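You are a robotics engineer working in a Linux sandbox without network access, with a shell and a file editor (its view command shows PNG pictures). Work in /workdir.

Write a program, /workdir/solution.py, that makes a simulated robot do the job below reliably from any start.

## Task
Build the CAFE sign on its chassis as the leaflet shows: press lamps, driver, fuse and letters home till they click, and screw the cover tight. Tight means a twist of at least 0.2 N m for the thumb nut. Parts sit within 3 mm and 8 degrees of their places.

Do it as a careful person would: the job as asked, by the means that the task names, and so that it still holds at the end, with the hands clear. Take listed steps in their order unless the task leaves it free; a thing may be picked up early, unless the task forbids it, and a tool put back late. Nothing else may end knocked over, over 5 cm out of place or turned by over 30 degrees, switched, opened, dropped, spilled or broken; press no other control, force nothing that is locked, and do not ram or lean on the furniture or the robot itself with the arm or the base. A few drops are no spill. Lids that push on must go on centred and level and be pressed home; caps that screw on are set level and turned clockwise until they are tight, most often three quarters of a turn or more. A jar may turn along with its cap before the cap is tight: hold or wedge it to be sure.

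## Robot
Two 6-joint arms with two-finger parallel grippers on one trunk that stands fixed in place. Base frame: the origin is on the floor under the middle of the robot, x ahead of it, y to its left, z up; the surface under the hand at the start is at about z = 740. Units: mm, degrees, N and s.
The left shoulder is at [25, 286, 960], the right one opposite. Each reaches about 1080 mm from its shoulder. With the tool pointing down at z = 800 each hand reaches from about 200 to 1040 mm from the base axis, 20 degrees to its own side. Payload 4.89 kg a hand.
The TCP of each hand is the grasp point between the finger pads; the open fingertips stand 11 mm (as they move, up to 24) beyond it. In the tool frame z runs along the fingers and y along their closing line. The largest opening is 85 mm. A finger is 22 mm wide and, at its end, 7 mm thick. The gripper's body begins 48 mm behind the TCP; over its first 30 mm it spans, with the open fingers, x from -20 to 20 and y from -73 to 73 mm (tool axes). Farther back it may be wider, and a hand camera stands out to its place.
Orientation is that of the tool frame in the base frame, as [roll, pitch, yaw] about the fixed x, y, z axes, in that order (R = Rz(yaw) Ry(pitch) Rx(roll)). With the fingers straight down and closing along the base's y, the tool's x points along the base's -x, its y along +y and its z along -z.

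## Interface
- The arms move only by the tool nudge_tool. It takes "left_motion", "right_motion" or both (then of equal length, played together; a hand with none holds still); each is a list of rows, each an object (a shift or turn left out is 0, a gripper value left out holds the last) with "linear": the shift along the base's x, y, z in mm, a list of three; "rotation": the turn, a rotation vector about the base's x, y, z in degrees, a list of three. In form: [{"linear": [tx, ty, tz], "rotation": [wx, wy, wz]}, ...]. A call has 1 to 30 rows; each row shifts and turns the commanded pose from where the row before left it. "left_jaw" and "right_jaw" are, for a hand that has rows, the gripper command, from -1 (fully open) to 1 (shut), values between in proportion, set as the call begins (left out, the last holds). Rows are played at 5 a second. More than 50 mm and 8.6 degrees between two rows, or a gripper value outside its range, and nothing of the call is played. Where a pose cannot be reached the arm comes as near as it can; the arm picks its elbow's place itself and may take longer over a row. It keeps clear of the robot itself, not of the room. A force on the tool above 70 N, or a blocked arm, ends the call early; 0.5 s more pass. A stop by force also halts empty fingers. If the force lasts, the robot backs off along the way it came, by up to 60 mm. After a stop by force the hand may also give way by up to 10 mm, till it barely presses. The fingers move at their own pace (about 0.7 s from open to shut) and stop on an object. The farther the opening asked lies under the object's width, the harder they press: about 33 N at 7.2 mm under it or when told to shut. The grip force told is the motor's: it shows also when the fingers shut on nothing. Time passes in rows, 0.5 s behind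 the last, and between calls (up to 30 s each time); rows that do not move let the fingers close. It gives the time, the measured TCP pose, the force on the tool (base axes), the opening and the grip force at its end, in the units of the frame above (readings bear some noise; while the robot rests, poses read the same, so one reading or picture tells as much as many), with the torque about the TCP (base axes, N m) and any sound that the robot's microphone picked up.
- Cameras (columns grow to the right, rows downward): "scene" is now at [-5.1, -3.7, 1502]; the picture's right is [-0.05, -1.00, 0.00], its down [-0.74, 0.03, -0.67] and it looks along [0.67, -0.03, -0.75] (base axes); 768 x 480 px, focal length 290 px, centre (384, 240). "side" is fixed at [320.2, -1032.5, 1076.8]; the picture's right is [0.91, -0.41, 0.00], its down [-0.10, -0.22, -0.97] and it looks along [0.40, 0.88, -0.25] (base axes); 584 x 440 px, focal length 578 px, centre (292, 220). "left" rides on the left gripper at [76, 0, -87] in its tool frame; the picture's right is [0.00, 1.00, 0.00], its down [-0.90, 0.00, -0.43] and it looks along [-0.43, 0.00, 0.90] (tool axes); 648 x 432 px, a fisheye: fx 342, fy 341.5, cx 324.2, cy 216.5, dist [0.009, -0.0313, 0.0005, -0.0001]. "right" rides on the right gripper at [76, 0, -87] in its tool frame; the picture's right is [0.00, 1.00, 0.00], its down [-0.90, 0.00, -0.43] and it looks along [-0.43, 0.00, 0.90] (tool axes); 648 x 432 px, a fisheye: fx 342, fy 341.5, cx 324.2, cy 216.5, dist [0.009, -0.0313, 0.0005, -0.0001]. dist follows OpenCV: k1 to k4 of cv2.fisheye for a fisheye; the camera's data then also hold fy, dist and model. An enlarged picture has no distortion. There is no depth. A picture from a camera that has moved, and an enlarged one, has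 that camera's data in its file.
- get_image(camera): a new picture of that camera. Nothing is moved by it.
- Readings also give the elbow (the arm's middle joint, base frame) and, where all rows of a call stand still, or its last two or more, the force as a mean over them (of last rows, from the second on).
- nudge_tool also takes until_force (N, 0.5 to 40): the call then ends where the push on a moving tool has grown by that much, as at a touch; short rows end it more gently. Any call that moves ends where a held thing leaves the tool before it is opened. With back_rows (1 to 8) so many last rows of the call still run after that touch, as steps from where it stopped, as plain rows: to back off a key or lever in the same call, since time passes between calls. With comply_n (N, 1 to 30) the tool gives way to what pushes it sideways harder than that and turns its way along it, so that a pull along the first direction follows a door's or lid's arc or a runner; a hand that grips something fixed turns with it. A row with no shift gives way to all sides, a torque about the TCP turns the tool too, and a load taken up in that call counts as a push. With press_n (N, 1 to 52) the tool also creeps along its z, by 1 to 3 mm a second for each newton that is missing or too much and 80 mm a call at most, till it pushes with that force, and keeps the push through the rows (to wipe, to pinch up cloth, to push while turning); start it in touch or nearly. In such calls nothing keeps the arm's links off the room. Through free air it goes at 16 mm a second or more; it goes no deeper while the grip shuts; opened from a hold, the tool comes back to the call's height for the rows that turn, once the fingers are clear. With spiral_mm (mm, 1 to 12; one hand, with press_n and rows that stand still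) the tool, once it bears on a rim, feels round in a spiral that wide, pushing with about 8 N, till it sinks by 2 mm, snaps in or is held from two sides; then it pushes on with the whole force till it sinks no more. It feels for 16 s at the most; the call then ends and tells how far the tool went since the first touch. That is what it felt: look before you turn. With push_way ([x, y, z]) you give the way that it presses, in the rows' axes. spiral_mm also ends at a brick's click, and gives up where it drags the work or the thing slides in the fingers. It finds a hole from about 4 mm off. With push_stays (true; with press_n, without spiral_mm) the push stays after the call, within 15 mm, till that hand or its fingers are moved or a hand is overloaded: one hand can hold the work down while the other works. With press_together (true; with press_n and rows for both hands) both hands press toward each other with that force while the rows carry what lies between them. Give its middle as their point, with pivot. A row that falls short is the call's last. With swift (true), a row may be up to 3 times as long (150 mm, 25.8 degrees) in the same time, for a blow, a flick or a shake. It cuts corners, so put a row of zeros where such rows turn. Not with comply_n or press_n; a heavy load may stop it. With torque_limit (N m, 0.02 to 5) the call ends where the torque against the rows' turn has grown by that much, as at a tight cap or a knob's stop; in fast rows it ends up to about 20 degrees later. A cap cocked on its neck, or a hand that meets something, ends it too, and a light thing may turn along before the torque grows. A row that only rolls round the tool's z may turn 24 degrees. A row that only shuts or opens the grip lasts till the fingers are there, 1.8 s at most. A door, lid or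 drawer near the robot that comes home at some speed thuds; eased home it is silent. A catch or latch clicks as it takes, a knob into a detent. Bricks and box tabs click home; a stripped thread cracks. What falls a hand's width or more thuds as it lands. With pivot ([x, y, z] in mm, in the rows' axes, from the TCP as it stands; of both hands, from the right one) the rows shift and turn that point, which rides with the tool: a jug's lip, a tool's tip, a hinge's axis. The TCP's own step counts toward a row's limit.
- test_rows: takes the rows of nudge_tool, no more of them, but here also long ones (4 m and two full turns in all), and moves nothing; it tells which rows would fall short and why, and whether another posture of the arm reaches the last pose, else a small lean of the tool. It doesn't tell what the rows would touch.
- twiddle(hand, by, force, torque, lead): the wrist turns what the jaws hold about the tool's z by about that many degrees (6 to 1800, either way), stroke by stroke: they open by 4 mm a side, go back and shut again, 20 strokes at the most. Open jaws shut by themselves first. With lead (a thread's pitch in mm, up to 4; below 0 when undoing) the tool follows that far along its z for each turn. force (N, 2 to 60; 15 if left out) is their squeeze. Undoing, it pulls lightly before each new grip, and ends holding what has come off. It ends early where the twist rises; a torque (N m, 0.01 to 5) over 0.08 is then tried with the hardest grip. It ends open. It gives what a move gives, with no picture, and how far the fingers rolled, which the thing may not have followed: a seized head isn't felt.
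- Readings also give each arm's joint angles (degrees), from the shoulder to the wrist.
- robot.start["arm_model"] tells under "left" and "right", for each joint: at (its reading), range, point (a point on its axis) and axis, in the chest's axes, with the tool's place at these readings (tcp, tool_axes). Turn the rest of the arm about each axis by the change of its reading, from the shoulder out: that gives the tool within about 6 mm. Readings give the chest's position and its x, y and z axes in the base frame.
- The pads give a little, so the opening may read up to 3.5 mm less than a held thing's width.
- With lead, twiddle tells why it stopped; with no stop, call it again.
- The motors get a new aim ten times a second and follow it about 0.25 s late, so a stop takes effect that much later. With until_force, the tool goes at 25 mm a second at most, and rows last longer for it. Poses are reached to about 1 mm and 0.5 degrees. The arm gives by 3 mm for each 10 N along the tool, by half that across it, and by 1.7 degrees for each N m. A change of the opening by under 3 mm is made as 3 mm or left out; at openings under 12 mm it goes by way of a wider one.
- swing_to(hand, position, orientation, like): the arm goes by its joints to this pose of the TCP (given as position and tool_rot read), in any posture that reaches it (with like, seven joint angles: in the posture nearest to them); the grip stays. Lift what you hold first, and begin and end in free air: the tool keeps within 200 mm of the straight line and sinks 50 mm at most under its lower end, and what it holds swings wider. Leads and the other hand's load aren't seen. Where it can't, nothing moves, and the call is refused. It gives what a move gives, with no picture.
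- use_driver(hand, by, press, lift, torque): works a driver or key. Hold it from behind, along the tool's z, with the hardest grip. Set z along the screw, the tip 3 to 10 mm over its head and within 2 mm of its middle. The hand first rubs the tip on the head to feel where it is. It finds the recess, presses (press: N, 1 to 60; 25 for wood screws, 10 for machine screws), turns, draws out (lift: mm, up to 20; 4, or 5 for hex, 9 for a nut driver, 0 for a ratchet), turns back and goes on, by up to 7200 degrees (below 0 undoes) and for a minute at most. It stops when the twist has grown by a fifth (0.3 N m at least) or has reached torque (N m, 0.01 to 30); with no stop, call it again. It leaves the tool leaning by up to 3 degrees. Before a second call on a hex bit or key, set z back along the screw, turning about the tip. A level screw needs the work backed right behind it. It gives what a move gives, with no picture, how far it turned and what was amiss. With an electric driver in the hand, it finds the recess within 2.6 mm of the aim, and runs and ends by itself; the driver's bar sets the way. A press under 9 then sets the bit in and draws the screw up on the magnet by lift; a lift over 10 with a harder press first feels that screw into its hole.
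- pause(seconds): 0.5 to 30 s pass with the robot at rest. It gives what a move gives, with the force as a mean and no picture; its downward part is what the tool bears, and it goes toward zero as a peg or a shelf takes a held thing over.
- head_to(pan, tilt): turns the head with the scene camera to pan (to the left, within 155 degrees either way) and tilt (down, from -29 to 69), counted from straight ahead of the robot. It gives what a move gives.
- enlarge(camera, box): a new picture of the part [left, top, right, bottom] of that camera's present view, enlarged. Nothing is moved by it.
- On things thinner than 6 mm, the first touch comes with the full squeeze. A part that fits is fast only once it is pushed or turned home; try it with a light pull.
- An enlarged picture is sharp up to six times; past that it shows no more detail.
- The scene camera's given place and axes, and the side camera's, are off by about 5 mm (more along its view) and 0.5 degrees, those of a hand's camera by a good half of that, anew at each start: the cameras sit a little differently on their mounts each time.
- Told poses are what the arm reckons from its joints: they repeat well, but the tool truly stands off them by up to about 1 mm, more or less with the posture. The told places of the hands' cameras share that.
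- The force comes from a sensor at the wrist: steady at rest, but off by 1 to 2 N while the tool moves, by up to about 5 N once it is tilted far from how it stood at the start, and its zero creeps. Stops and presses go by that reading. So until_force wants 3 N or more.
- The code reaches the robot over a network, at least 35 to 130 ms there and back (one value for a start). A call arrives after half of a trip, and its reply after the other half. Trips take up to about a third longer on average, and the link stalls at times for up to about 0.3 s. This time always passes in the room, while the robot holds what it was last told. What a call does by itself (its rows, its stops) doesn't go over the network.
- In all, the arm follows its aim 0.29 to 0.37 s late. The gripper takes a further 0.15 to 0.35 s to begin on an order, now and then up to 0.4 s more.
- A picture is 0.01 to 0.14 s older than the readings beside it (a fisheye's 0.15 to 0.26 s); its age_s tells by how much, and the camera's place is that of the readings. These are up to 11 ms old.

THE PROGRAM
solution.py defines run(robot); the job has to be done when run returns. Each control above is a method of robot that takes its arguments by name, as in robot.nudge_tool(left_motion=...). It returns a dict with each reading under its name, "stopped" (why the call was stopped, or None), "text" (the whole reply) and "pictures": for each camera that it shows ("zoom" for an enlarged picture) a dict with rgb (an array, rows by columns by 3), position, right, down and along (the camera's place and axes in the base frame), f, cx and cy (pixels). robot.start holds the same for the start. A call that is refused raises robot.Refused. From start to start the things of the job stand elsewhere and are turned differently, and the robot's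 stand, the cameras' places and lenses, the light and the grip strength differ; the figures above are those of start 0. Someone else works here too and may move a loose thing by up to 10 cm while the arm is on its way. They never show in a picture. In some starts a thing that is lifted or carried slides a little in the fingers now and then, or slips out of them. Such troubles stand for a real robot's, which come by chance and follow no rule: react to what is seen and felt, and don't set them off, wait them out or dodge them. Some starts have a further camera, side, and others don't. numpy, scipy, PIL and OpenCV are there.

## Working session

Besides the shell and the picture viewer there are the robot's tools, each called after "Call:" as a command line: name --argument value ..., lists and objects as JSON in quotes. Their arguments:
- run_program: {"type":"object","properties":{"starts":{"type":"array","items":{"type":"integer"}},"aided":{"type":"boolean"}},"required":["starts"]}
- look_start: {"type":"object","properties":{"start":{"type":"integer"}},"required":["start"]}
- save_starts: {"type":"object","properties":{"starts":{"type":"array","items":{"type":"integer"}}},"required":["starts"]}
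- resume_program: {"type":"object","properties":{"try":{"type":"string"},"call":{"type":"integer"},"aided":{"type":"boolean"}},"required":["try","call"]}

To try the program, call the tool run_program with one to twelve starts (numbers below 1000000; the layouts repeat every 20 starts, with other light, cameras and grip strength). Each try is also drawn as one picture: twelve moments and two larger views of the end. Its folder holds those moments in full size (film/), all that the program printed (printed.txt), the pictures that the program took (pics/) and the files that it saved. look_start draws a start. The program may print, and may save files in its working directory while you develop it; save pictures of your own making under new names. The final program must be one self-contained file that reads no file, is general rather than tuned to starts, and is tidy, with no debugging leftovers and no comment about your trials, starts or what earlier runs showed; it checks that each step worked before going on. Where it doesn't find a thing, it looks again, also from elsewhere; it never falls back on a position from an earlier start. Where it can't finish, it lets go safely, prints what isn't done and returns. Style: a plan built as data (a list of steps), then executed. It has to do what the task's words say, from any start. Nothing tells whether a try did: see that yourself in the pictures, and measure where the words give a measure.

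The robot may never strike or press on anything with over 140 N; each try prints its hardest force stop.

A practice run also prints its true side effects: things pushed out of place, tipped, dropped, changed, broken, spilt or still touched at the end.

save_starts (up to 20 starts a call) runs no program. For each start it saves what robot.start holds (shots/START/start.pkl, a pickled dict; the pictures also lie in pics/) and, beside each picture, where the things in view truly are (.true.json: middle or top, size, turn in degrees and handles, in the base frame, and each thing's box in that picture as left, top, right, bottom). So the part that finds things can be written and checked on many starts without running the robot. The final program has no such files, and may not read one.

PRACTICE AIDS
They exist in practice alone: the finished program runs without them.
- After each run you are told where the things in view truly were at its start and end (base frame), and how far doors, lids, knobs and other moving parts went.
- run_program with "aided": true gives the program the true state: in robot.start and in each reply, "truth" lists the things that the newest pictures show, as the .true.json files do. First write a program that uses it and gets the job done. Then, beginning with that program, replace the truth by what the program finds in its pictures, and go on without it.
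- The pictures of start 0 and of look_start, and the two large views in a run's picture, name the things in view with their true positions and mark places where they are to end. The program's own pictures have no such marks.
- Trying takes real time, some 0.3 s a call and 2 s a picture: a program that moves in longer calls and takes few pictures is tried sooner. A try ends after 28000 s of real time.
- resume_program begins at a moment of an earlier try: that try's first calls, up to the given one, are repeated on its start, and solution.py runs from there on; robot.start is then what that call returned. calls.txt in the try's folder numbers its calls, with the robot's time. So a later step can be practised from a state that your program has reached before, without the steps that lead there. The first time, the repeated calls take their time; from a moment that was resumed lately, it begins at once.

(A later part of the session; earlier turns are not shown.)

```bash
cd /workdir; cat src/10_geometry.py src/20_models.py
```

```text
"""Builds the CAFE sign: lamps, driver, fuse, collars, letters, cover, thumb nuts.

The head camera surveys the table, the hand cameras measure each part and the
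chassis just before they meet, and touch and sound confirm that a part is home.
Units are mm, degrees, N and s; poses are 4 x 4 matrices in the base frame.
"""
from contextlib import suppress
from dataclasses import dataclass, replace
from functools import cache, cached_property
from itertools import cycle, product

import cv2
import numpy as np
from scipy import fft, ndimage, stats
from scipy.spatial.transform import Rotation

TABLE = 740.0


class Trouble(Exception):
    """A step did not work out; it may be tried again."""


# ---------------------------------------------------------------- geometry

def frame(x=0.0, y=0.0, z=0.0, yaw=0.0, pitch=0.0, roll=0.0):
    pose = np.eye(4)
    pose[:3, :3] = Rotation.from_euler("xyz", [roll, pitch, yaw], degrees=True).as_matrix()
    pose[:3, 3] = x, y, z
    return pose


def shifted(pose, x=0.0, y=0.0, z=0.0):
    """The pose moved along the base's axes."""
    moved = pose.copy()
    moved[:3, 3] += x, y, z
    return moved


def apply(pose, points):
    return np.asarray(points, float) @ pose[:3, :3].T + pose[:3, 3]


def inverse(pose):
    return np.linalg.inv(pose)


def yaw_of(pose):
    """The turn about the vertical, read from the y axis so that pitch does not matter."""
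    return np.degrees(np.arctan2(-pose[0, 1], pose[1, 1]))


def wrap(angle, period=360.0):
    return (angle + period / 2) % period - period / 2


def level(pose):
    """The pose set upright on the table."""
    return frame(pose[0, 3], pose[1, 3], TABLE, yaw_of(pose))


def apart(a, b):
    """The distance of two poses, seen from above."""
    return float(np.hypot(*(a[:2, 3] - b[:2, 3])))


class Solid:
    """An upright convex prism of one colour, with edges rounded by `bevel`."""

    def __init__(self, outline, z0, z1, colour=None, bevel=0.0, traced=True):
        self.outline = np.array(outline, float)
        self.z0, self.z1, self.colour, self.bevel, self.traced = z0, z1, colour, bevel, traced
        sides = np.roll(self.outline, -1, 0) - self.outline
        self.normals = np.c_[sides[:, 1], -sides[:, 0]] / np.hypot(*sides.T)[:, None]
        self.planes = np.vstack([np.c_[self.normals, np.zeros(len(sides))], [[0, 0, 1], [0, 0, -1]]])
        self.limits = np.r_[np.sum(self.normals * self.outline, 1), z1, -z0]
        self.corners = np.vstack([np.c_[self.outline, np.full(len(sides), z)] for z in (z0, z1)])

    def placed(self, pose):
        """A copy that is shifted, and turned about the vertical."""
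        outline = self.outline @ pose[:2, :2].T + pose[:2, 3]
        return Solid(outline, self.z0 + pose[2, 3], self.z1 + pose[2, 3], self.colour, self.bevel, self.traced)

    def distance(self, points):
        """How far the points are outside, at least."""
        return np.max(points @ self.planes.T - self.limits, axis=-1)

    def entry(self, points, rays, grow, start):
        """Where the lines from the points, from `start` on, are first inside; infinite for those that miss."""
        room = self.limits + grow - points @ self.planes.T
        pace = rays @ self.planes.T
        at = room / np.where(np.abs(pace) < 1e-9, 1e-9, pace)
        enter = np.maximum(np.max(np.where(pace < -1e-9, at, -np.inf), axis=1), start)
        leave = np.min(np.where(pace < -1e-9, np.inf, at), axis=1)
        return np.where(enter < leave, enter, np.inf)

    def edges(self):
        """Both ends of each edge that is not just a facet's."""
        caps = self.corners.reshape(2, -1, 3)
        around = np.stack([caps, np.roll(caps, -1, axis=1)], axis=2).reshape(-1, 2, 3)
        return np.vstack([around, caps.swapaxes(0, 1)]) if len(self.outline) == 4 else around

    def silhouette(self, eye, spacing):
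        """Points on the sharp core's outline as seen from `eye`, with their edges' directions."""
        before = np.roll(self.normals, 1, 0)
        mitre = (self.normals + before) / (1 + np.sum(self.normals * before, 1))[:, None]
        core = self.outline - self.bevel * mitre
        low, high = self.z0 + self.bevel, self.z1 - self.bevel
        facing = np.sum((eye[:2] - core) * self.normals, 1) > 0
        edges = []
        for i, (a, b) in enumerate(zip(core, np.roll(core, -1, 0))):
            z = low if facing[i] else high
            edges.append(([*a, z], [*b, z]))
            if facing[i] != facing[i - 1] and high - low > spacing:
                edges.append(([*a, low], [*a, high]) if facing[i - 1] else ([*a, high], [*a, low]))
        points, directions = [], []
        for a, b in np.array(edges):
            length = np.linalg.norm(b - a)
            count = max(1, int(length / spacing))
            points.append(a + (np.arange(count)[:, None] + 0.5) / count * (b - a))
            directions.append(np.tile((b - a) / length, (count, 1)))
        return np.vstack(points), np.vstack(directions)


def box(x, y, length, width, z0, z1, colour=None, **more):
    corners = np.array([[1, 1], [-1, 1], [-1, -1], [1, -1]]) * [length / 2, width / 2]
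    return Solid(corners + [x, y], z0, z1, colour, **more)


def disc(x, y, radius, z0, z1, colour=None, sides=24, **more):
    """A regular prism; `radius` is measured to its flats."""
    angles = (np.arange(sides) + 0.5) * 2 * np.pi / sides
    ring = np.c_[np.cos(angles), np.sin(angles)] * radius / np.cos(np.pi / sides)
    return Solid(ring + [x, y], z0, z1, colour, **more)


def stroke(points, width, z0, z1, colour):
    """A round-ended line through the points, as one solid for each stretch."""
    solids = []
    for a, b in zip(np.array(points[:-1], float), np.array(points[1:], float)):
        angles = np.arctan2(*(b - a)[::-1]) + np.linspace(-np.pi / 2, np.pi / 2, 6)
        cap = np.c_[np.cos(angles), np.sin(angles)] * width / 2
        solids.append(Solid(np.vstack([b + cap, a - cap]), z0, z1, colour, traced=False))
    return solids


# ---------------------------------------------------------------- the kit
# A part's frame lies at the middle of its foot. The chassis's x runs the way
# the sign reads, its y from the cover to the letters, and its z = 0 is the table.

DECK = 22.0
BAYS = (-108.0, -36.0, 36.0, 108.0)
BAY_Y, SERVICE_Y = 31.0, -41.3
STUDS = (-52.0, 52.0)
DRIVER_X, FUSE_X = -16.0, 29.0


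def chassis_solids():
    """Of the body and the pads only the tops are traced: their sides are often too thin to tell top from foot."""
    solids = [box(0, 0, 309.4, 137.4, DECK - 0.3, DECK - 0.3, "white"), box(0, 0, 310, 138, 0, DECK, "grey", traced=False),
              disc(FUSE_X, SERVICE_Y, 10.25, DECK, DECK + 8.5, "black")]
    for side in (-1, 1):
        solids.append(box(DRIVER_X + side * 27.35, SERVICE_Y, 0.7, 28, DECK, DECK, "black"))
        solids.append(box(DRIVER_X, SERVICE_Y + side * 14.4, 54, 0.7, DECK, DECK, "black"))
        solids.append(disc(side * STUDS[1], SERVICE_Y, 2.5, DECK, 64, "grey", sides=8, traced=False))
    for x in BAYS:
        solids.append(box(x, BAY_Y, 47.3, 47.3, DECK, DECK + 4, "white", traced=False))
        solids.append(box(x, BAY_Y, 47.3, 47.3, DECK + 4, DECK + 4, "white"))
        for side in (-1, 1):
            solids.append(box(x + side * 20.3, BAY_Y, 3, 8, DECK, 44, "white", traced=False))
    return solids


def letter_solids(colour, strokes):
    solids = [box(0, 0, 47.4, 47.4, 0, 6, colour, traced=False), box(0, 0, 54, 54, 6, 18, colour, bevel=0.8)]
    return solids + [piece for line in strokes for piece in stroke(line, 10.3, 18, 20, "white")]


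def collar_solids():
    return [wall for side in (-25.5, 25.5) for wall in (box(side, 0, 3, 54, 0, 28, "black", bevel=0.3),
                                                        box(0, side, 54, 3, 0, 28, "black", bevel=0.3))]


def cover_solids():
    vents = [box(x, 0, 3, 26, 28, 28, "black") for x in range(-24, 25, 8)]
    holes = [disc(x, 0, 2.7, 28, 28, "black", sides=12) for x in STUDS]
    return [box(0, 0, 134, 44, 0, 28, "slate")] + vents + holes


@dataclass(eq=False)
class Kind:
    """A sort of part: its looks, how it is gripped and how it goes in."""
    name: str
    count: int
    solids: list
    period: int          # it fits the same after this turn; 0 if it is round
    grips: dict          # turn of the tool against the part -> width between the fingers
    grip_height: float   # of the fingertips over the part's foot
    lead: float          # height over its seat down to which it touches nothing
    rim: float           # height over its seat at which a badly aimed part comes to rest
    push: float          # the force that brings it in
    clicks: bool = False
    two_sided: bool = False    # it is the same upside down
    underside: tuple = ()      # what shows only when it has fallen over

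    @cached_property
    def height(self):
        return max(solid.z1 for solid in self.solids)

    @cached_property
    def paints(self):
        return {solid.colour for solid in self.solids} - {None}

    @cached_property
    def radius(self):
        return max(np.hypot(*solid.outline.T).max() for solid in self.solids)

    @cached_property
    def corners(self):
        return np.vstack([solid.corners for solid in self.solids])

    @cached_property
    def size(self):
        return np.ptp(self.corners, axis=0)

    @cached_property
    def middle(self):
        return np.array([0, 0, self.height / 2])

    @cached_property
    def bulk(self):
        """One solid that takes in the whole part."""
        points = np.vstack([solid.outline for solid in self.solids]).astype(np.float32)
        return Solid(cv2.convexHull(points)[:, 0], 0, self.height)


def square_grips(width, length=None):
    return {0: width, 180: width} | ({90: length, 270: length} if length else {})


def round_grips(width, step):
    return {turn: width for turn in range(0, 360, step)}


def letter(name, colour, strokes):
    return Kind(name, 1, letter_solids(colour, strokes), 360, square_grips(54, 54), 8.5, 11, 6, 28, clicks=True)


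C_ARC = [(3.5 + 15 * np.cos(a), 15 * np.sin(a)) for a in np.radians(np.linspace(52, 308, 9))]
LETTERS = (
    letter("letter C", "red", [C_ARC]),
    letter("letter A", "yellow", [[(-15, -15), (0, 15), (15, -15)], [(-9, -6), (9, -6)]]),
    letter("letter F", "green", [[(-10.5, -15), (-10.5, 15), (10.5, 15)], [(-10.5, 0), (5, 0)]]),
    letter("letter E", "blue", [[(11, -15), (-11, -15), (-11, 15), (11, 15)], [(-11, 0), (5, 0)]]),
)
CHASSIS = Kind("chassis", 1, chassis_solids(), 360, {}, 0, 0, 0, 0)
COVER = Kind("cover", 1, cover_solids(), 180, square_grips(44), 14, 47, 14, 10,
             underside=(box(0, 0, 129, 39, -0.1, -0.1, "hollow"),))
COLLAR = Kind("collar", 4, collar_solids(), 90, square_grips(54, 54), 13, 27, 4, 9, two_sided=True)
DRIVER = Kind("driver", 1, [box(0, 0, 52, 25.9, 0, 18.4, "black", bevel=0.8),
                            box(5.4, 0, 34.2, 20.1, 18.8, 18.8, "white"),
                            box(-20.8, 0, 10.6, 26, 9, 18.9, "orange", bevel=0.8)],
              360, square_grips(26, 52), 4, 13, 7, 20, clicks=True)
LAMP = Kind("lamp", 4, [box(0, 0, 27.4, 23.4, 0, 9.3, "green", bevel=0.8),
                        box(0, 0, 28, 24, 9.3, 13.3, "white", bevel=0.8),
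                        disc(0, 0, 6.9, 13.3, 14.2, "lemon"), disc(0, 0, 2, 14.2, 16, "lemon", sides=4, traced=False)],
            180, square_grips(24, 28), 3.5, 13, 7.5, 22, clicks=True)
NUT = Kind("nut", 2, [disc(0, 0, 7, 0, 4, "brass", traced=False),
                      disc(0, 0, 12.55, 4, 14, "brass", sides=12),
                      disc(0, 0, 2.7, 14, 14, "black", sides=12)],
           30, round_grips(25, 30), 4, 19, 14, 8, underside=(disc(0, 0, 2.7, -0.1, -0.1, "black", sides=12),))
FUSE = Kind("fuse", 1, [disc(0, 0, 7, 0, 6, traced=False), disc(0, 0, 7, 6, 23, "red", bevel=0.8)],
            0, round_grips(14, 30), 11, 14, 8, 18, clicks=True)
HOLDER = Kind("fuse holder", 1, [disc(0, 0, 10.5, 0, 8, "black")], 0,
              {turn: 21 for turn in (0, 30, 150, 180, 210, 330)}, 2.5, 0, 0, 0)
PARTS = (COVER, *LETTERS, COLLAR, DRIVER, LAMP, NUT, FUSE)


@dataclass(eq=False)
class Thing:
    kind: Kind
    pose: np.ndarray
    score: float = 1.0

    @property
    def body(self):
        return [(solid, self.pose) for solid in self.kind.solids]

    @property
    def middle(self):
        return apply(self.pose, self.kind.middle)

    @property
    def stands(self):
        """Whether it stands upright on the table."""
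        up = abs(self.pose[2, 2]) if self.kind.two_sided else self.pose[2, 2]
        return up > 0.98 and self.middle[2] < TABLE + self.kind.height / 2 + 4


def fingertip(opening):
    """How far the fingertips stand beyond the TCP; the fingers swing on links as they shut."""
    return np.sqrt(57.5 ** 2 - (opening / 2 - 5.7) ** 2) - 33.5


@cache
def hand_solids(opening):
    """The hand in the tool's frame: wrist, camera and its counterweight, then body, fingers and knuckles."""
    tip, half = fingertip(opening), opening / 2
    solids = [box(0, 0, 78, 78, -300, -78), box(76, 0, 64, 34, -130, -76), box(-45, 0, 24, 40, -128, -82),
              box(0, 0, 40, 146, -95, -48)]
    for side in (-1, 1):
        solids += [box(0, side * (half + 3.75), 22, 7.5, tip - 38, tip),
                   box(0, side * (half + 7), 22, 14, tip - 38, tip - 7),
                   box(0, side * (half + 16), 30, 32, -50, tip - 35)]
    return solids


@cache
def hand_points(opening):
    """Points all over the hand's surface."""
    clouds = []
    for solid in hand_solids(opening):
        low, high = solid.corners.min(axis=0), solid.corners.max(axis=0)
        spacing = 6 if high[2] - low[2] < 100 else 20
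        axes = [np.linspace(a, b, int((b - a) / spacing) + 2) for a, b in zip(low, high)]
        points = np.stack(np.meshgrid(*axes), axis=-1).reshape(-1, 3)
        clouds.append(points[solid.distance(points) > -0.01])
    return np.vstack(clouds)
```

```bash
cd /workdir; cat src/30_vision.py src/35_search.py
```

```text
# ---------------------------------------------------------------- vision

# Blends of red, green and blue in which a paint stands out from what lies around it.
KEYS = {
    "white": (0.2, 0.3, 0.5), "grey": (-0.7, 0, 1), "black": (-0.33, -0.33, -0.33), "slate": (-1, 0, 0.3),
    "red": (1, -1, 0), "yellow": (0.5, 0.5, -1), "green": (-1, 0.7, 0), "blue": (-1, 0, 1),
    "orange": (1, 0, -1), "lemon": (0.5, 0.5, -1), "brass": (0.3, 0.7, -1),
}


class Camera:
    """What has been learnt about a camera: the correction of its told pose, and the gains that balance its colours."""

    def __init__(self):
        self.mount, self.gain = np.eye(4), np.ones(3)


class View:
    """An enlarged picture with its pinhole model."""

    def __init__(self, picture, camera):
        self.rgb, self.camera = np.asarray(picture["rgb"], np.float32), camera
        self.focal, self.centre = picture["f"], np.array([picture["cx"], picture["cy"]]) - 0.5
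        self.told = np.eye(4)
        axes = np.array([picture["right"], picture["down"], picture["along"]]).T
        self.told[:3, :3] = Rotation.from_matrix(axes).as_matrix()
        self.told[:3, 3] = picture["position"]

    @property
    def pose(self):
        return self.told @ self.camera.mount

    @property
    def eye(self):
        return self.pose[:3, 3]

    def project(self, points, pose=None):
        local = apply(inverse(self.pose if pose is None else pose), points)
        return self.centre + self.focal * local[..., :2] / np.maximum(local[..., 2:], 1.0)

    def inside(self, pixels, margin=1.0):
        return np.all((pixels > margin) & (pixels < np.array(self.rgb.shape[1::-1]) - 1 - margin), axis=-1)

    def sample(self, pixels):
        pixels = np.asarray(pixels, np.float32)
        return cv2.remap(self.rgb, pixels, None, cv2.INTER_LINEAR, borderMode=cv2.BORDER_REPLICATE)

    def covered(self, body):
        """The pixels behind the body's (solid, pose) pairs."""
        mask = np.zeros(self.rgb.shape[:2], np.uint8)
        for solid, pose in body:
            fill(mask, self.project(apply(pose, solid.corners)))
        return cv2.dilate(mask, np.ones((7, 7), np.uint8))


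def fill(image, points, value=1):
    """Paints the convex hull of the points."""
    hull = cv2.convexHull(np.round(np.clip(points, -5000, 5000) * 16).astype(np.int32))
    cv2.fillConvexPoly(image, hull, value, shift=4)


def hidden(points, eye, body, grow, start):
    """Which points have one of the body's (solid, pose) pairs between them and the eye."""
    rays = (eye - points) / np.linalg.norm(eye - points, axis=1)[:, None]
    blocked = np.zeros(len(points), bool)
    for solid, pose in body:
        back = inverse(pose)
        blocked |= solid.entry(apply(back, points), rays @ back[:3, :3].T, grow, start) < np.inf
    return blocked


@dataclass
class Edges:
    """Points of a model's outline, and the lines of a picture on which they were found."""
    view: View
    points: np.ndarray
    normals: np.ndarray
    offsets: np.ndarray
    scale: np.ndarray    # mm for each pixel
    sought: int

    def errors(self, pose, camera=None):
        pixels = self.view.project(apply(pose, self.points), camera)
        return (np.sum(pixels * self.normals, 1) - self.offsets) * self.scale

    def agreement(self, pose):
        """The share of the outline that lies on an edge."""
        return np.sum(np.abs(self.errors(pose)) < np.maximum(0.4, self.scale)) / self.sought


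class Outline:
    """The part of a model's outline that a picture shows, in the model's frame."""

    def __init__(self, view, solids, pose, screens, spacing):
        self.view = view
        eye = apply(inverse(pose), view.eye)
        traced = [solid for solid in solids if solid.traced]
        pieces = [solid.silhouette(eye, spacing) for solid in traced]
        owners = np.repeat(np.array(traced), [len(points) for points, _ in pieces])
        points, directions = (np.vstack(column) for column in zip(*pieces))
        outward = np.cross(directions, eye - points)
        outward /= np.linalg.norm(outward, axis=1)[:, None]
        points += outward * np.array([[solid.bevel] for solid in owners])
        placed = apply(pose, points)
        clear = view.inside(view.project(placed), 6) & ~hidden(placed, view.eye, screens, 1.5, 3.0)
        beyond, colours = points + 0.8 * outward + [0, 0, 0.05], np.array([solid.colour for solid in owners])
        tall = np.array([solid.z1 > solid.z0 for solid in owners])
        rays = (eye - beyond) / np.linalg.norm(eye - beyond, axis=1)[:, None]
        for solid in solids:
            if solid.z1 > solid.z0:
                rows = np.nonzero(clear & (owners != solid))[0]
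                start = np.where(tall[rows] & (colours[rows] == solid.colour), -40.0, 2.0)
                clear[rows] = solid.entry(beyond[rows], rays[rows], 0.0, start) == np.inf
        if clear.sum() < 12:
            raise Trouble("too little of the thing is in view")
        self.points, self.directions = points[clear], directions[clear]
        self.keys = np.array([KEYS[colour] for colour in colours[clear]])

    def trace(self, pose, reach):
        """Finds the picture's edge within `reach` mm of each point."""
        view, points = self.view, apply(pose, self.points)
        pixels = view.project(points)
        along = view.project(apply(pose, self.points + 0.1 * self.directions)) - pixels
        along /= np.linalg.norm(along, axis=1)[:, None] + 1e-9
        normals = np.c_[-along[:, 1], along[:, 0]]
        scale = apply(inverse(view.pose), points)[:, 2] / view.focal
        span = np.clip(reach / scale, 2.5, 60)
        steps = np.arange(-np.ceil(span.max()) - 3, np.ceil(span.max()) + 3.1, 0.5)
        lines = pixels[:, None] + steps[None, :, None] * normals[:, None]
        colours = sum(view.sample(lines + aside * along[:, None]) for aside in (-2, -1, 0, 1, 2)) / 5
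        drop = -2 * ndimage.gaussian_filter1d(np.einsum("nsc,nc->ns", colours, self.keys), 1.6, axis=1, order=1)
        peaks = (drop > np.roll(drop, 1, 1)) & (drop >= np.roll(drop, -1, 1)) & (np.abs(steps) <= span[:, None])
        best = np.argmax(np.where(peaks, drop * np.exp(-(steps / span[:, None]) ** 2), 0), axis=1)
        rows, best = np.arange(len(points)), best.clip(1, len(steps) - 2)
        left, top, right = (drop[rows, best + i] for i in (-1, 0, 1))
        found = peaks[rows, best] & (top > 2.5)
        place = steps[best] + 0.25 * (right - left) / np.maximum(2 * top - left - right, 1e-6)
        offsets = np.sum(pixels * normals, 1) + place
        return Edges(view, self.points[found], normals[found], offsets[found], scale[found], len(points))


def solve(errors, doubts, tolerance):
    """The changes, of about the given sizes, that best explain edges good to `tolerance` mm."""
    doubts = np.array(doubts, float)
    change = np.zeros(len(doubts))
    for _ in range(4):
        now = errors(change * doubts)
        slopes = np.array([errors((change + 0.01 * unit) * doubts) - now for unit in np.eye(len(doubts))]).T / 0.01
        weights = 1 / (1 + (now / tolerance) ** 2) / (4 * tolerance) ** 2
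        change -= np.linalg.solve(slopes.T * weights @ slopes + np.eye(len(doubts)), slopes.T @ (weights * now) + change)
    return change * doubts


def refine(view, solids, guess, doubts, reaches, screens=(), spacing=1.5):
    """Fits a pose to the picture's edges. Gives it with the share of the outline that agrees."""
    pose = guess
    for index, reach in enumerate(reaches):
        if index % 2 == 0:
            outline = Outline(view, solids, pose, screens, spacing)
        edges = outline.trace(pose, reach)
        pose = guess @ frame(*solve(lambda c: edges.errors(guess @ frame(*c)), doubts, reach / 5))
    return pose, edges.agreement(pose)


def calibrate(views, screens, solids, guess, doubts):
    """Fits a thing's place and turn on the table together with the mount of the camera that took the views.

    `doubts` has three entries for the thing and six for the mount."""
    pose, camera = guess, views[0].camera
    for reach in (12, 6, 3, 1.5, 0.8, 0.8):
        found = [Outline(view, solids, pose, screen, 2.5).trace(pose, reach) for view, screen in zip(views, screens)]

        def errors(change):
            moved, mount = guess @ frame(change[0], change[1], 0, change[2]), frame(*change[3:])
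            return np.concatenate([edges.errors(moved, edges.view.told @ mount) for edges in found])

        best = solve(errors, doubts, max(reach / 5, 0.3))
        pose, camera.mount = guess @ frame(best[0], best[1], 0, best[2]), frame(*best[3:])
    return pose, np.mean([edges.agreement(pose) for edges in found])


# ---------------------------------------------------------------- finding things

LEAFLET_LEAN = 22.0
TABLE_COLOUR = np.array([160, 110, 78])
# Each paint from glare to shade, in a picture that is balanced to TABLE_COLOUR.
PAINTS = {
    "table": [(217, 153, 110), (91, 59, 39)],
    "white": [(320, 302, 293), (201, 188, 182), (160, 145, 135)],
    "grey": [(208, 197, 197), (132, 121, 121), (90, 77, 73)],
    "black": [(94, 88, 88), (55, 49, 48), (35, 25, 20), (14, 8, 4)],
    "slate": [(151, 151, 160), (85, 87, 97), (56, 49, 50)],
    "hollow": [(85, 87, 97), (56, 49, 50), (35, 25, 20), (14, 8, 4)],
    "red": [(237, 126, 122), (217, 55, 48), (139, 33, 24), (89, 37, 25)],
    "yellow": [(279, 227, 108), (256, 187, 36), (168, 113, 15), (131, 87, 22)],
    "green": [(118, 171, 131), (53, 138, 80), (38, 70, 47), (40, 42, 25)],
    "blue": [(118, 146, 211), (54, 95, 177), (44, 59, 114), (53, 50, 67)],
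    "orange": [(275, 168, 107), (243, 129, 59), (184, 86, 35)],
    "lemon": [(273, 254, 176), (245, 207, 83)],
    "brass": [(290, 245, 120), (175, 132, 52), (122, 68, 17)],
}
CODES = {paint: code for code, paint in enumerate([None, *PAINTS], 1)}


def tone(colours):
    """Brightness and two hues, in steps of about one noticeable difference."""
    red, green, blue = np.moveaxis(np.log(np.asarray(colours, np.float32) + 10), -1, 0)
    return np.stack([(red + green + blue) / 0.6, (red - green) / 0.09, (blue - green) / 0.09], axis=-1)


def resemblance(tones, paint):
    stops = tone(PAINTS[paint])
    nearest = np.inf
    for a, b in zip(stops, stops[1:]):
        share = np.clip((tones - a) @ (b - a) / np.sum((b - a) ** 2), 0, 1)
        nearest = np.minimum(nearest, np.sum((tones - a - share[..., None] * (b - a)) ** 2, axis=-1))
    return 1 / (1 + (nearest / 2.5) ** 2)


def balanced(view, ground, covered):
    """The picture in the colours of PAINTS, going by the `ground` points, most of which are bare table."""
    pixels = view.project(ground)
    columns, rows = pixels[view.inside(pixels)].astype(int).T
    colours = view.rgb[rows, columns][covered[rows, columns] == 0]
    if len(colours) > 40:
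        colours = colours[::1 + len(colours) // 400]
        alike = np.linalg.norm(tone(colours)[:, None] - tone(colours), axis=-1) < 1.2
        view.camera.gain = TABLE_COLOUR / np.maximum(np.median(colours[alike[np.argmax(alike.sum(1))]], axis=0), 1)
    gain = view.camera.gain
    return np.minimum(cv2.GaussianBlur(view.rgb, (0, 0), 0.7) * gain, 255 * gain.min()).astype(np.float32)


class Map:
    """Pictures from one place, laid flat on the table, with each cell's likeness to each paint."""

    def __init__(self, views, low, high, step, ground, screens=()):
        self.views, self.low, self.step, self.screens = views, np.array(low, float), step, screens
        xs, ys = np.meshgrid(np.arange(low[0], high[0], step), np.arange(low[1], high[1], step))
        self.grid = np.dstack([xs, ys, np.full(xs.shape, TABLE)])
        colours = np.zeros(self.grid.shape, np.float32)
        self.open = np.zeros(xs.shape, bool)
        for view in views:
            pixels, covered = view.project(self.grid).astype(np.float32), view.covered(screens)
            seen = view.inside(pixels) & (cv2.remap(covered, pixels, None, cv2.INTER_NEAREST) == 0)
            colours[seen] = cv2.remap(balanced(view, ground, covered), pixels, None, cv2.INTER_LINEAR)[seen]
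            self.open |= seen
        self.tones = tone(colours)
        self.known = {}

    def like(self, paint):
        """Each cell's likeness to the paint; cells that are hidden or explained tell nothing."""
        if paint not in self.known:
            self.known[paint] = resemblance(self.tones, paint)
        return np.where(self.open, self.known[paint], 0.3 if paint == "table" else 0.1).astype(np.float32)

    def cells(self, points):
        """Where the points appear on the map."""
        eye = self.views[0].eye
        flat = eye[:2] + (points[..., :2] - eye[:2]) * (eye[2] - TABLE) / (eye[2] - points[..., 2:])
        return (flat - self.low) / self.step

    def shows(self, thing, share=0.85):
        """Whether that share of the thing would be seen, if it were there."""
        corners = np.vstack([apply(pose, solid.corners) for solid, pose in thing.body])
        columns, rows = self.cells(corners).T
        return ndimage.map_coordinates(self.open.astype(np.uint8), [rows, columns], order=0).mean() > share

    def widened(self, mask, margin):
        size = 2 * round(margin / self.step) + 1
        return cv2.dilate(mask.astype(np.uint8), np.ones((size, size), np.uint8)) > 0

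    def painted(self, body):
        """The code of the paint that the body shows in each cell; 0 where it is not."""
        labels = np.zeros(self.open.shape, np.uint8)
        for solid, pose in sorted(body, key=lambda pair: pair[1][2, 3] + pair[0].z1):
            fill(labels, self.cells(apply(pose, solid.corners)), CODES[solid.colour])
        return labels

    def explain(self, body):
        """Takes the body out of the search."""
        self.open &= ~self.widened(self.painted(body), 3.0)

    def surprise(self, paints, body):
        """For each paint, how much better it suits each cell than the table or the body does."""
        labels = self.painted(body)
        known = np.max([self.like("table")] + [self.like(paint) * self.widened(labels == CODES[paint], 2.0)
                                               for paint in PAINTS if CODES[paint] in labels], axis=0)
        known = np.maximum(known, self.like("grey") * (labels == CODES["white"]))
        return np.dstack([((self.like(paint) if paint else 0.5) - known) * self.open for paint in paints])

    def contrast(self):
        """How clear an edge is in each cell, for each of eight directions in which it may run."""
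        down, right = np.gradient(self.tones, self.step, axis=(0, 1))
        slopes = np.dstack([np.abs(down * np.cos(a) - right * np.sin(a)).max(axis=2) for a in np.arange(8) * np.pi / 8])
        across = np.maximum(slopes - np.roll(slopes, 4, axis=2), 0)
        return across / (across + 0.6) * ~self.widened(~self.open, 2.0)[..., None]

    def hunches(self, kind, count):
        """The places where the kind's larger patches of paint come together best."""
        paints = {solid.colour for solid in kind.solids if np.ptp(solid.outline, axis=0).max() > 8}
        blur = 0.45 * kind.radius / self.step / 2
        blend = np.prod([cv2.GaussianBlur(self.like(p)[::2, ::2], (0, 0), blur) + 0.03 for p in paints - {None}], axis=0)
        rows, columns = np.nonzero(blend == ndimage.maximum_filter(blend, int(2 * blur) + 3))
        best = np.argsort(-blend[rows, columns])[:count]
        eye, seen = self.views[0].eye, self.grid[2 * rows[best], 2 * columns[best], :2]
        return seen + (eye[:2] - seen) * 0.6 * min(kind.height, 28) / (eye[2] - TABLE)

    def template(self, kind, pose, corner, size):
        """How much each paint counts in each cell of a square, if the kind stands at the pose."""
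        labels = np.zeros((size, size), np.uint8)
        for solid in kind.solids:
            fill(labels, self.cells(apply(pose, solid.corners)) - corner, CODES[solid.colour])
        labels[(labels == 0) & self.widened(labels, 4.0)] = CODES["table"]
        areas = {paint: labels == CODES[paint] for paint in kind.paints | {"table"}}
        roots = {paint: np.sqrt(area.sum() + 1) for paint, area in areas.items()}
        return {paint: area * np.float32(1 / roots[paint] / sum(roots.values())) for paint, area in areas.items()}

    def match(self, kind, place, reach):
        """The likeliest pose of the kind within `reach` of the place."""
        lean = np.hypot(*(place - self.views[0].eye[:2])) / (self.views[0].eye[2] - TABLE - kind.height)
        half = int((1.15 * kind.radius + lean * kind.height / 2 + 8) / self.step)
        slack = int(reach / self.step)
        corner = np.round(self.cells(np.r_[place, TABLE + kind.height / 2])) - half
        shape = (fft.next_fast_len(2 * (half + slack) + 1, real=True),) * 2
        move = np.array([[1, 0, slack - corner[0]], [0, 1, slack - corner[1]]], np.float32)
        spectra = {paint: fft.rfft2(cv2.warpAffine(self.like(paint), move, shape, borderValue=0.1))
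                   for paint in kind.paints | {"table"}}
        best = Thing(kind, frame(*place, TABLE), 0.0)
        for yaw in np.arange(0, max(kind.period, 1), np.clip(400 / kind.radius, 4, 10)):
            template = self.template(kind, frame(*place, TABLE, yaw), corner, 2 * half + 1)
            overlap = sum(spectra[paint] * fft.rfft2(weights, shape).conj() for paint, weights in template.items())
            _, score, _, cell = cv2.minMaxLoc(fft.irfft2(overlap, shape)[:2 * slack + 1, :2 * slack + 1])
            if score > best.score:
                best = Thing(kind, frame(*(place + (np.array(cell) - slack) * self.step), TABLE, yaw), score)
        return best

    def sharpen(self, thing):
        """Fits a matched thing to the edges in the picture that shows it best."""
        view = max(self.views, key=lambda v: -np.abs(v.project(thing.pose[:3, 3]) / v.rgb.shape[1::-1] - 0.5).max())
        doubts = [4, 4, 1e-3, 6 if thing.kind.period else 1e-3]
        try:
            thing.pose, _ = refine(view, thing.kind.solids, thing.pose, doubts, (4, 2.5, 1.5), self.screens)
        except Trouble:
            pass
        return thing

    def find(self, kind, count, expected=()):
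        """Up to `count` things of the kind, the likeliest first."""
        places = [*self.hunches(kind, count + 3), *(thing.pose[:2, 3] for thing in expected if self.shows(thing, 0.3))]
        matches = [self.match(kind, place, 8 + 0.5 * kind.radius) for place in places]
        found = []
        for thing in sorted(matches, key=lambda match: -match.score):
            if len(found) < count and thing.score > 0.52 and all(apart(thing.pose, t.pose) > kind.radius for t in found):
                found.append(self.sharpen(thing))
                self.explain(thing.body)
        return found

    def patch(self, cells, width, share):
        """The hull of the patches that have this share of the largest one's area, without what is narrower than `width`."""
        size = int(width / self.step) | 1
        cells = cv2.morphologyEx(cells.astype(np.uint8), cv2.MORPH_OPEN, np.ones((size, size), np.uint8))
        outlines, _ = cv2.findContours(cells, cv2.RETR_EXTERNAL, cv2.CHAIN_APPROX_SIMPLE)
        hull = np.zeros(self.open.shape, np.uint8)
        if outlines:
            least = share * max(map(cv2.contourArea, outlines))
            fill(hull, np.vstack([outline[:, 0] for outline in outlines if cv2.contourArea(outline) >= least]))
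        return hull > 0

    def depth(self, cells):
        """How far each cell lies inside the patch; below 0 if it is outside."""
        return (ndimage.distance_transform_edt(cells) - ndimage.distance_transform_edt(~cells)) * self.step


class Room:
    """The table as the head sees it: its bare surface, the wall at its left end and the leaflet on it."""

    def __init__(self, survey):
        self.survey = survey
        lit = survey.tones[..., 0] > tone(0.6 * TABLE_COLOUR)[0]
        table = survey.patch((survey.like("table") > 0.6) & lit, 40, 0.2)
        if not table.any():
            raise Trouble("the table is not in view")
        self.inland = survey.depth(table)
        self.wall = np.percentile(np.max(np.where(table, survey.grid[..., 1], -np.inf), axis=0), 60)
        self.ground = survey.grid[(self.inland > 30) & (survey.like("table") > 0.6)][::37]
        self.leaflet = []
        survey.open &= self.inland > -30

    def inland_at(self, points):
        """How far the points are from the table's edges and the leaflet."""
        columns, rows = np.moveaxis((points[..., :2] - self.survey.low) / self.survey.step, -1, 0)
        return ndimage.map_coordinates(self.inland, [rows, columns], order=0, cval=-99)

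    def find_leaflet(self):
        """Takes the largest white patch for the leaflet, which leans back from its lower edge."""
        survey = self.survey
        sheet = survey.patch(ndimage.binary_closing(survey.like("white") > 0.5, iterations=2), 6, 1.0)
        if sheet.sum() * survey.step ** 2 < 100 ** 2:
            return
        rows = np.nonzero(sheet.any(axis=1))[0]
        edge = survey.grid[rows, sheet[rows].argmax(axis=1), :2]
        slope, x, *_ = stats.siegelslopes(edge[::3, 0], edge[::3, 1])
        foot = edge[np.abs(edge[:, 0] - x - slope * edge[:, 1]) < 6, 1]
        y = (foot.min() + foot.max()) / 2
        pose = frame(x + slope * y, y, TABLE, -np.degrees(np.arctan(slope)), LEAFLET_LEAN)
        self.leaflet = [(box(40, 0, 80, np.ptp(foot) + 10, -30, 330), pose)]
        sheet &= survey.grid[..., 0] > x + slope * survey.grid[..., 1]
        self.inland = np.minimum(self.inland, -survey.depth(sheet))
        survey.open &= self.inland > -30
```

```bash
cd /workdir; cat src/37_fallen.py src/40_arms.py
```

```text
# ---------------------------------------------------------------- parts that have fallen

QUARTER_TURNS = Rotation.create_group("O").as_matrix().round()


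def spread(count):
    """Directions spread evenly over a sphere."""
    z, angle = np.linspace(-1, 1, count), np.arange(count) * np.pi * (3 - np.sqrt(5))
    return np.c_[np.sqrt(1 - z ** 2) * np.cos(angle), np.sqrt(1 - z ** 2) * np.sin(angle), z]


class Aspects:
    """What shows of a kind from each side: points on its faces and on its edges, counted from its middle."""
    SIDES = spread(500)

    def __init__(self, kind):
        self.kind, self.solids = kind, [*kind.solids, *kind.underside]
        self.paints = sorted({solid.colour for solid in self.solids}, key=str)
        self.scatter = stats.qmc.Halton(2, seed=0).random(700)
        self.points, self.codes, self.areas = (np.array(column) for column in zip(*map(self.faces, self.SIDES)))
        self.surface = self.points[::5].reshape(-1, 3)[::7]
        ends = np.vstack([solid.edges() for solid in self.solids])
        runs = ends[:, 1] - ends[:, 0]
        lengths = np.cumsum(np.linalg.norm(runs, axis=1))
        owners = np.searchsorted(lengths, self.scatter[:, 0] * lengths[-1])
        points = ends[owners, 0] + self.scatter[:, 1:] * runs[owners]
        body = [(solid, np.eye(4)) for solid in kind.solids]
        shown = [np.resize(np.nonzero(~hidden(points, 1e4 * side, body, -0.1, 0.0))[0], 100) for side in self.SIDES]
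        self.rims, self.runs = points[shown] - kind.middle, runs[owners][shown]

    def faces(self, side):
        """Points that show from that side, with their paints' numbers, and the area of the whole."""
        kind, across = self.kind, np.linalg.svd([side])[2][1:]
        extent = np.ptp(kind.bulk.corners @ across.T, axis=0)
        starts = (self.scatter - 0.5) * extent @ across
        depths = np.array([solid.entry(starts + kind.middle, -side[None], 0.01 * (1 + index), -np.inf)
                           for index, solid in enumerate(self.solids)])
        hits = np.nonzero(depths.min(axis=0) < np.inf)[0]
        some = np.resize(hits, 140)
        codes = [self.paints.index(self.solids[index].colour) for index in depths[:, some].argmin(axis=0)]
        return starts[some] - depths[:, some].min(axis=0)[:, None] * side, codes, np.prod(extent) * len(hits) / len(starts)


aspects_of = cache(Aspects)


class Hunt:
    """Looks for a part in any pose, in maps from several places, beside the body that is known to be there."""

    def __init__(self, kind, maps, sign, things):
        self.kind, self.maps, self.sign, self.aspects = kind, maps, sign, aspects_of(kind)
        body = [pair for thing in (sign, *things) for pair in thing.body]
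        self.clues = [np.dstack([seen.contrast(), seen.surprise(self.aspects.paints, body)]).astype(np.float32) for seen in maps]

    @staticmethod
    def read(image, cells, layers):
        columns, rows = np.moveaxis(np.rint(cells).astype(int), -1, 0)
        inside = (rows >= 0) & (rows < image.shape[0]) & (columns >= 0) & (columns < image.shape[1])
        return image[rows * inside, columns * inside, layers] * inside

    def hunches(self, count):
        """The places in the air where all maps show some unexplained paint of the part."""
        step = self.kind.radius / 4
        first = self.maps[0]
        axes = [np.arange(low, high, step) for low, high in zip(first.low, first.grid[-1, -1])]
        places = np.stack(np.meshgrid(*axes, np.arange(TABLE + 7, TABLE + 75, 6)), axis=-1)
        votes = 0
        for seen, clues in zip(self.maps, self.clues):
            stain = cv2.GaussianBlur(clues[..., 8:].max(axis=2).clip(0, 1), (0, 0), 2 * step / seen.step)
            votes += np.sqrt(self.read(stain[..., None], seen.cells(places), 0))
        peaks = votes == ndimage.maximum_filter(votes, (7, 7, 23))
        return places[peaks][np.argsort(-votes[peaks])[:count]]

    def drop(self, turns, middles):
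        """How far each pose has to sink to rest on the table or the deck; 0 if it may lie on something higher."""
        corners = (self.kind.corners - self.kind.middle) @ turns.swapaxes(1, 2) + middles[:, None]
        on_deck = np.all(np.abs(apply(inverse(self.sign.pose), corners)[..., :2]) < CHASSIS.size[:2] / 2 - 3, axis=-1)
        gaps = np.min(corners[..., 2] - TABLE - DECK * on_deck, axis=1)
        return np.where(gaps < np.where(on_deck.any(axis=1), 2, 8), gaps, 0)

    def rate(self, turns, middles, blur):
        """For each pose, the share of the part's size that it explains, and how well its edges show."""
        aspects, paint, edge = self.aspects, 0, 0
        for seen, clues in zip(self.maps, self.clues):
            image = cv2.GaussianBlur(clues, (0, 0), blur / seen.step)
            sides = np.argmax(np.einsum("ni,nij->nj", seen.views[0].eye - middles, turns) @ aspects.SIDES.T, axis=1)
            points, rims, runs = (array[sides] @ turns.swapaxes(1, 2) for array in (aspects.points, aspects.rims, aspects.runs))
            paint += aspects.areas[sides] * self.read(image, seen.cells(points + middles[:, None]), 8 + aspects.codes[sides]).mean(axis=1)
            cells = seen.cells(rims + middles[:, None])
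            along = seen.cells(rims + middles[:, None] + 0.01 * runs) - cells
            edge += self.read(image, cells, np.rint(np.arctan2(along[..., 1], along[..., 0]) * 8 / np.pi).astype(int) % 8).mean(axis=1)
        return paint / aspects.areas.mean() / len(self.maps), edge / len(self.maps)

    def best(self):
        """The likeliest pose, found by trying many and varying the better ones."""
        radius, random = self.kind.radius, np.random.default_rng(0)
        middles = np.repeat(self.hunches(4), 1500, axis=0)
        turns = Rotation.random(len(middles), random).as_matrix()
        spins = Rotation.from_rotvec(np.outer(random.uniform(0, 2 * np.pi, len(turns) // 2), [0, 0, 1]))
        turns[::2] = spins.as_matrix() @ random.choice(QUARTER_TURNS, len(spins))
        for share, keep, tries in zip(np.geomspace(0.3, 0.03, 14), np.geomspace(200, 8, 14).astype(int), [1] + [30] * 13):
            turns, middles = np.repeat(turns, tries, axis=0), np.repeat(middles, tries, axis=0)
            doubt = share * random.random((len(turns), 1))
            turns = Rotation.from_rotvec(1.5 * doubt * random.normal(size=middles.shape)).as_matrix() @ turns
            middles = middles + radius * doubt * random.normal(size=middles.shape)
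            middles[:, 2] -= self.drop(turns, middles)
            paint, edge = self.rate(turns, middles, 0.5 + share * radius / 4)
            lean = np.degrees(np.arccos(np.abs(turns[:, 2]).max(axis=1).clip(0, 1)))
            scores = paint + 1.5 * edge + 0.1 * np.exp(-lean / 8)
            winners = np.arange(0, len(scores), tries) + scores.reshape(-1, tries).argmax(axis=1)
            winners = winners[np.argsort(-scores[winners])[:keep]]
            turns, middles = turns[winners], middles[winners]
        pose = frame(*middles[0] - turns[0] @ self.kind.middle)
        pose[:3, :3] = turns[0]
        self.parts = paint[winners[0]], edge[winners[0]]  #dbg
        return Thing(self.kind, pose, scores[winners[0]])


# ---------------------------------------------------------------- arms

DOWN = frame(yaw=180, roll=180)    # fingers down, camera toward the robot
UPPER_ARM, FOREARM, WRIST_AHEAD, WRIST_ASIDE, HAND_LENGTH = 425.0, 392.0, 100.0, 134.0, 242.0
GIVE = 0.3                         # mm that the arm yields to each newton along the tool
WIDE_BOX = [74, 0, 574, 432]
STILL = {"linear": [0.0, 0.0, 0.0]}


class Slipped(Trouble):
    """The part has left the fingers; `pose` is where the tool then stood."""

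    def __init__(self, pose):
        super().__init__("the part slipped out of the fingers")
        self.pose = pose


@dataclass
class Posture:
    spare: float         # reach left over
    heading: float
    roll: float          # of the last joint; 0 has the camera toward the robot
    joints: np.ndarray   # places of the wrist's joints


@dataclass
class Load:
    """What a hand holds."""
    grip: "Grip"
    pose: np.ndarray      # in the tool's frame
    origin: np.ndarray    # the pose from which it was taken

    @property
    def kind(self):
        return self.grip.kind


class Arm:
    """One arm with its gripper and camera."""

    def __init__(self, robot, side, readings):
        self.robot, self.side, self.readings = robot, side, readings
        self.sign = 1 if side == "left" else -1
        self.base = np.add(readings["chest position"], readings["arm_model"][side]["point"][0])
        self.rest = frame(380, self.sign * 380, 1150) @ DOWN
        self.camera, self.lens = Camera(), readings["pictures"][side]
        self.camera_seat = inverse(self.pose) @ View(self.lens, self.camera).told
        self.load = None
        self.clicked = False

    @property
    def pose(self):
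        return frame(*self.readings[self.side + "_position"], *self.readings[self.side + "_tool_rot"][::-1])

    @property
    def opening(self):
        return self.readings[self.side + "_gripper_width"]

    @property
    def push(self):
        """The upward force on the tool."""
        return self.readings[self.side + "_ft_force"][2]

    @property
    def twist(self):
        """The torque on the tool about the vertical."""
        return self.readings[self.side + "_ft_torque"][2]

    @property
    def fingers(self):
        """What of the hand its own camera can see."""
        return [(solid, self.pose) for solid in hand_solids(round(self.opening))[3:]]

    @property
    def cargo(self):
        return Thing(self.load.kind, self.pose @ self.load.pose).body if self.load else []

    def over(self, goal):
        """How far the tool is above the goal."""
        return self.pose[2, 3] - goal[2, 3]

    def posture(self, pose):
        wrist = pose[:3, 3] - HAND_LENGTH * pose[:3, 2]
        x, y, _ = wrist - self.base
        heading = np.arctan2(y, x) + self.sign * np.arcsin(min(1.0, WRIST_ASIDE / np.hypot(x, y)))
        across = np.array([-np.sin(heading), np.cos(heading), 0])
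        ahead = np.cross(pose[:3, 2], across)
        ahead /= np.linalg.norm(ahead)
        bend = wrist - WRIST_AHEAD * ahead + self.sign * WRIST_ASIDE * across
        roll = np.degrees(np.arctan2(-ahead @ pose[:3, 1], -ahead @ pose[:3, 0]))
        spare = UPPER_ARM + FOREARM - np.linalg.norm(bend - self.base)
        return Posture(spare, np.degrees(heading), roll, np.array([wrist, bend]))

    def unfold(self, pose):
        """The pose as place, lean and spin, with the spin counted as the wrist has to turn."""
        lean = Rotation.align_vectors([-pose[:3, 2]], [[0, 0, 1]])[0]
        posture = self.posture(pose)
        near = posture.heading + posture.roll
        spin = near + wrap(yaw_of(lean.inv().as_matrix() @ pose[:3, :3]) - near)
        return np.r_[pose[:3, 3], lean.as_rotvec(degrees=True), spin]

    def path(self, start, goal, pace):
        """Poses on the straight way, at most `pace` mm and 8 degrees apart."""
        a, b = self.unfold(start), self.unfold(goal)
        turn = np.linalg.norm((b - a)[3:6]) + abs((b - a)[6])
        count = int(max(np.linalg.norm((b - a)[:3]) / pace, turn / 8)) + 1
        poses = []
        for state in np.linspace(a, b, count + 1):
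            pose = frame(*state[:3], state[6]) @ DOWN
            pose[:3, :3] = Rotation.from_rotvec(state[3:6], degrees=True).as_matrix() @ pose[:3, :3]
            poses.append(pose)
        return poses

    def read(self, reply):
        self.readings.update(reply)
        self.clicked |= any(sound in str(reply.get("heard")) for sound in ("snap", "click"))

    def play(self, rows, opening=None, **options):
        """Plays the rows; tells whether they were stopped."""
        if opening is not None:
            options[self.side + "_jaw"] = float(np.clip(1 - 2 * opening / 85, -1, 1))
        for first in range(0, len(rows), 30):
            reply = self.robot.nudge_tool(**{self.side + "_motion": rows[first:first + 30]}, **options)
            log_call(self, rows, options, reply)  #dbg
            self.read(reply)
            if self.load and (self.opening < min(self.load.kind.size) - 5 or "left the tool" in str(reply["stopped"])):
                self.load = None
                raise Slipped(self.pose)
            if reply["stopped"]:
                return True
        return False

    def follow(self, poses, **options):
        rows = [{"linear": (b - a)[:3, 3].tolist(),
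                 "rotation": Rotation.from_matrix(b[:3, :3] @ a[:3, :3].T).as_rotvec(degrees=True).tolist()}
                for a, b in zip(poses, poses[1:])]
        return self.play(rows, **options)

    def step(self, goal, pace=45.0, **options):
        """One straight move from where the tool stands; tells whether it was stopped."""
        return self.follow(self.path(self.pose, goal, pace), **options)

    def move(self, goal, within=2.5, **options):
        """Goes to the goal through free air."""
        for _ in range(4):
            if self.step(goal, **options):
                raise Trouble(f"the {self.side} arm was stopped: {self.readings['stopped']}")
            miss = inverse(goal) @ self.pose
            off, askew = np.linalg.norm(miss[:3, 3]), np.degrees(Rotation.from_matrix(miss[:3, :3]).magnitude())
            if off < within and askew < max(within, 0.6):
                return
        if off > 3:
            raise Trouble(f"the {self.side} arm does not reach its goal")

    def lower(self, goal, pace=5.0, force=5.0):
        """Goes down to the goal unless it touches something first; tells whether it did."""
        return self.step(goal, pace, until_force=force)

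    def rise(self, height):
        """Goes straight up till the TCP is at that height, as far as the arm reaches."""
        goal = shifted(self.pose, z=height - self.pose[2, 3])
        while goal[2, 3] > self.pose[2, 3] + 1 and self.posture(goal).spare < 3:
            goal = shifted(goal, z=-5)
        if goal[2, 3] > self.pose[2, 3] + 1:
            self.move(goal, within=4.0, pace=30.0)

    def press(self, force, depth):
        """Pushes down with that force, following what gives way by up to `depth`."""
        self.lower(shifted(self.pose, z=-depth - GIVE * force), pace=1.0, force=force)

    def relax(self, zero):
        """Takes the push off the tool without leaving what it presses on."""
        for _ in range(3):
            if self.push - zero > 2.5:
                self.play([{"linear": [0, 0, GIVE * (self.push - zero - 1)]}])

    def twiddle(self, turns, lead, **limit):
        """Turns a nut by up to that many turns; tells how many it made, and whether the twist rose to the limit."""
        done, stopped = 0.0, None
        while not stopped and abs(turns) - done > 0.1:
            by = float(np.sign(turns) * min(1800, 360 * (abs(turns) - done)))
            reply = self.robot.twiddle(hand=self.side, by=by, lead=lead, **limit)
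            log_call(self, [STILL], {}, reply)  #dbg
            self.read(reply)
            done, stopped = done + max(abs(reply.get("fingers rolled", 0)) / 360, 0.1), reply["stopped"]
        return done, "twist" in str(stopped)

    def shut(self):
        self.play([STILL], opening=0)

    def let_go(self):
        self.load = None
        self.play([STILL], opening=self.opening + 8)

    def look(self, point=None, radius=None):
        """A picture of all that the hand's camera sees, or of a point's surroundings."""
        area = WIDE_BOX
        if radius:
            x, y, z = apply(inverse(self.pose @ self.camera_seat), point)
            angle = np.arctan2(np.hypot(x, y), z) * np.array([x, y]) / (np.hypot(x, y) + 1e-9)
            half = np.clip(self.lens["f"] * radius / np.linalg.norm([x, y, z]), 54, 216)
            middle = np.clip([self.lens["cx"], self.lens["cy"]] + self.lens["f"] * angle, half, np.array([648, 432]) - half)
            area = [int(edge) for edge in (*(middle - half), *(middle + half))]
        return View(self.robot.enlarge(camera=self.side, box=area)["pictures"]["zoom"], self.camera)
```

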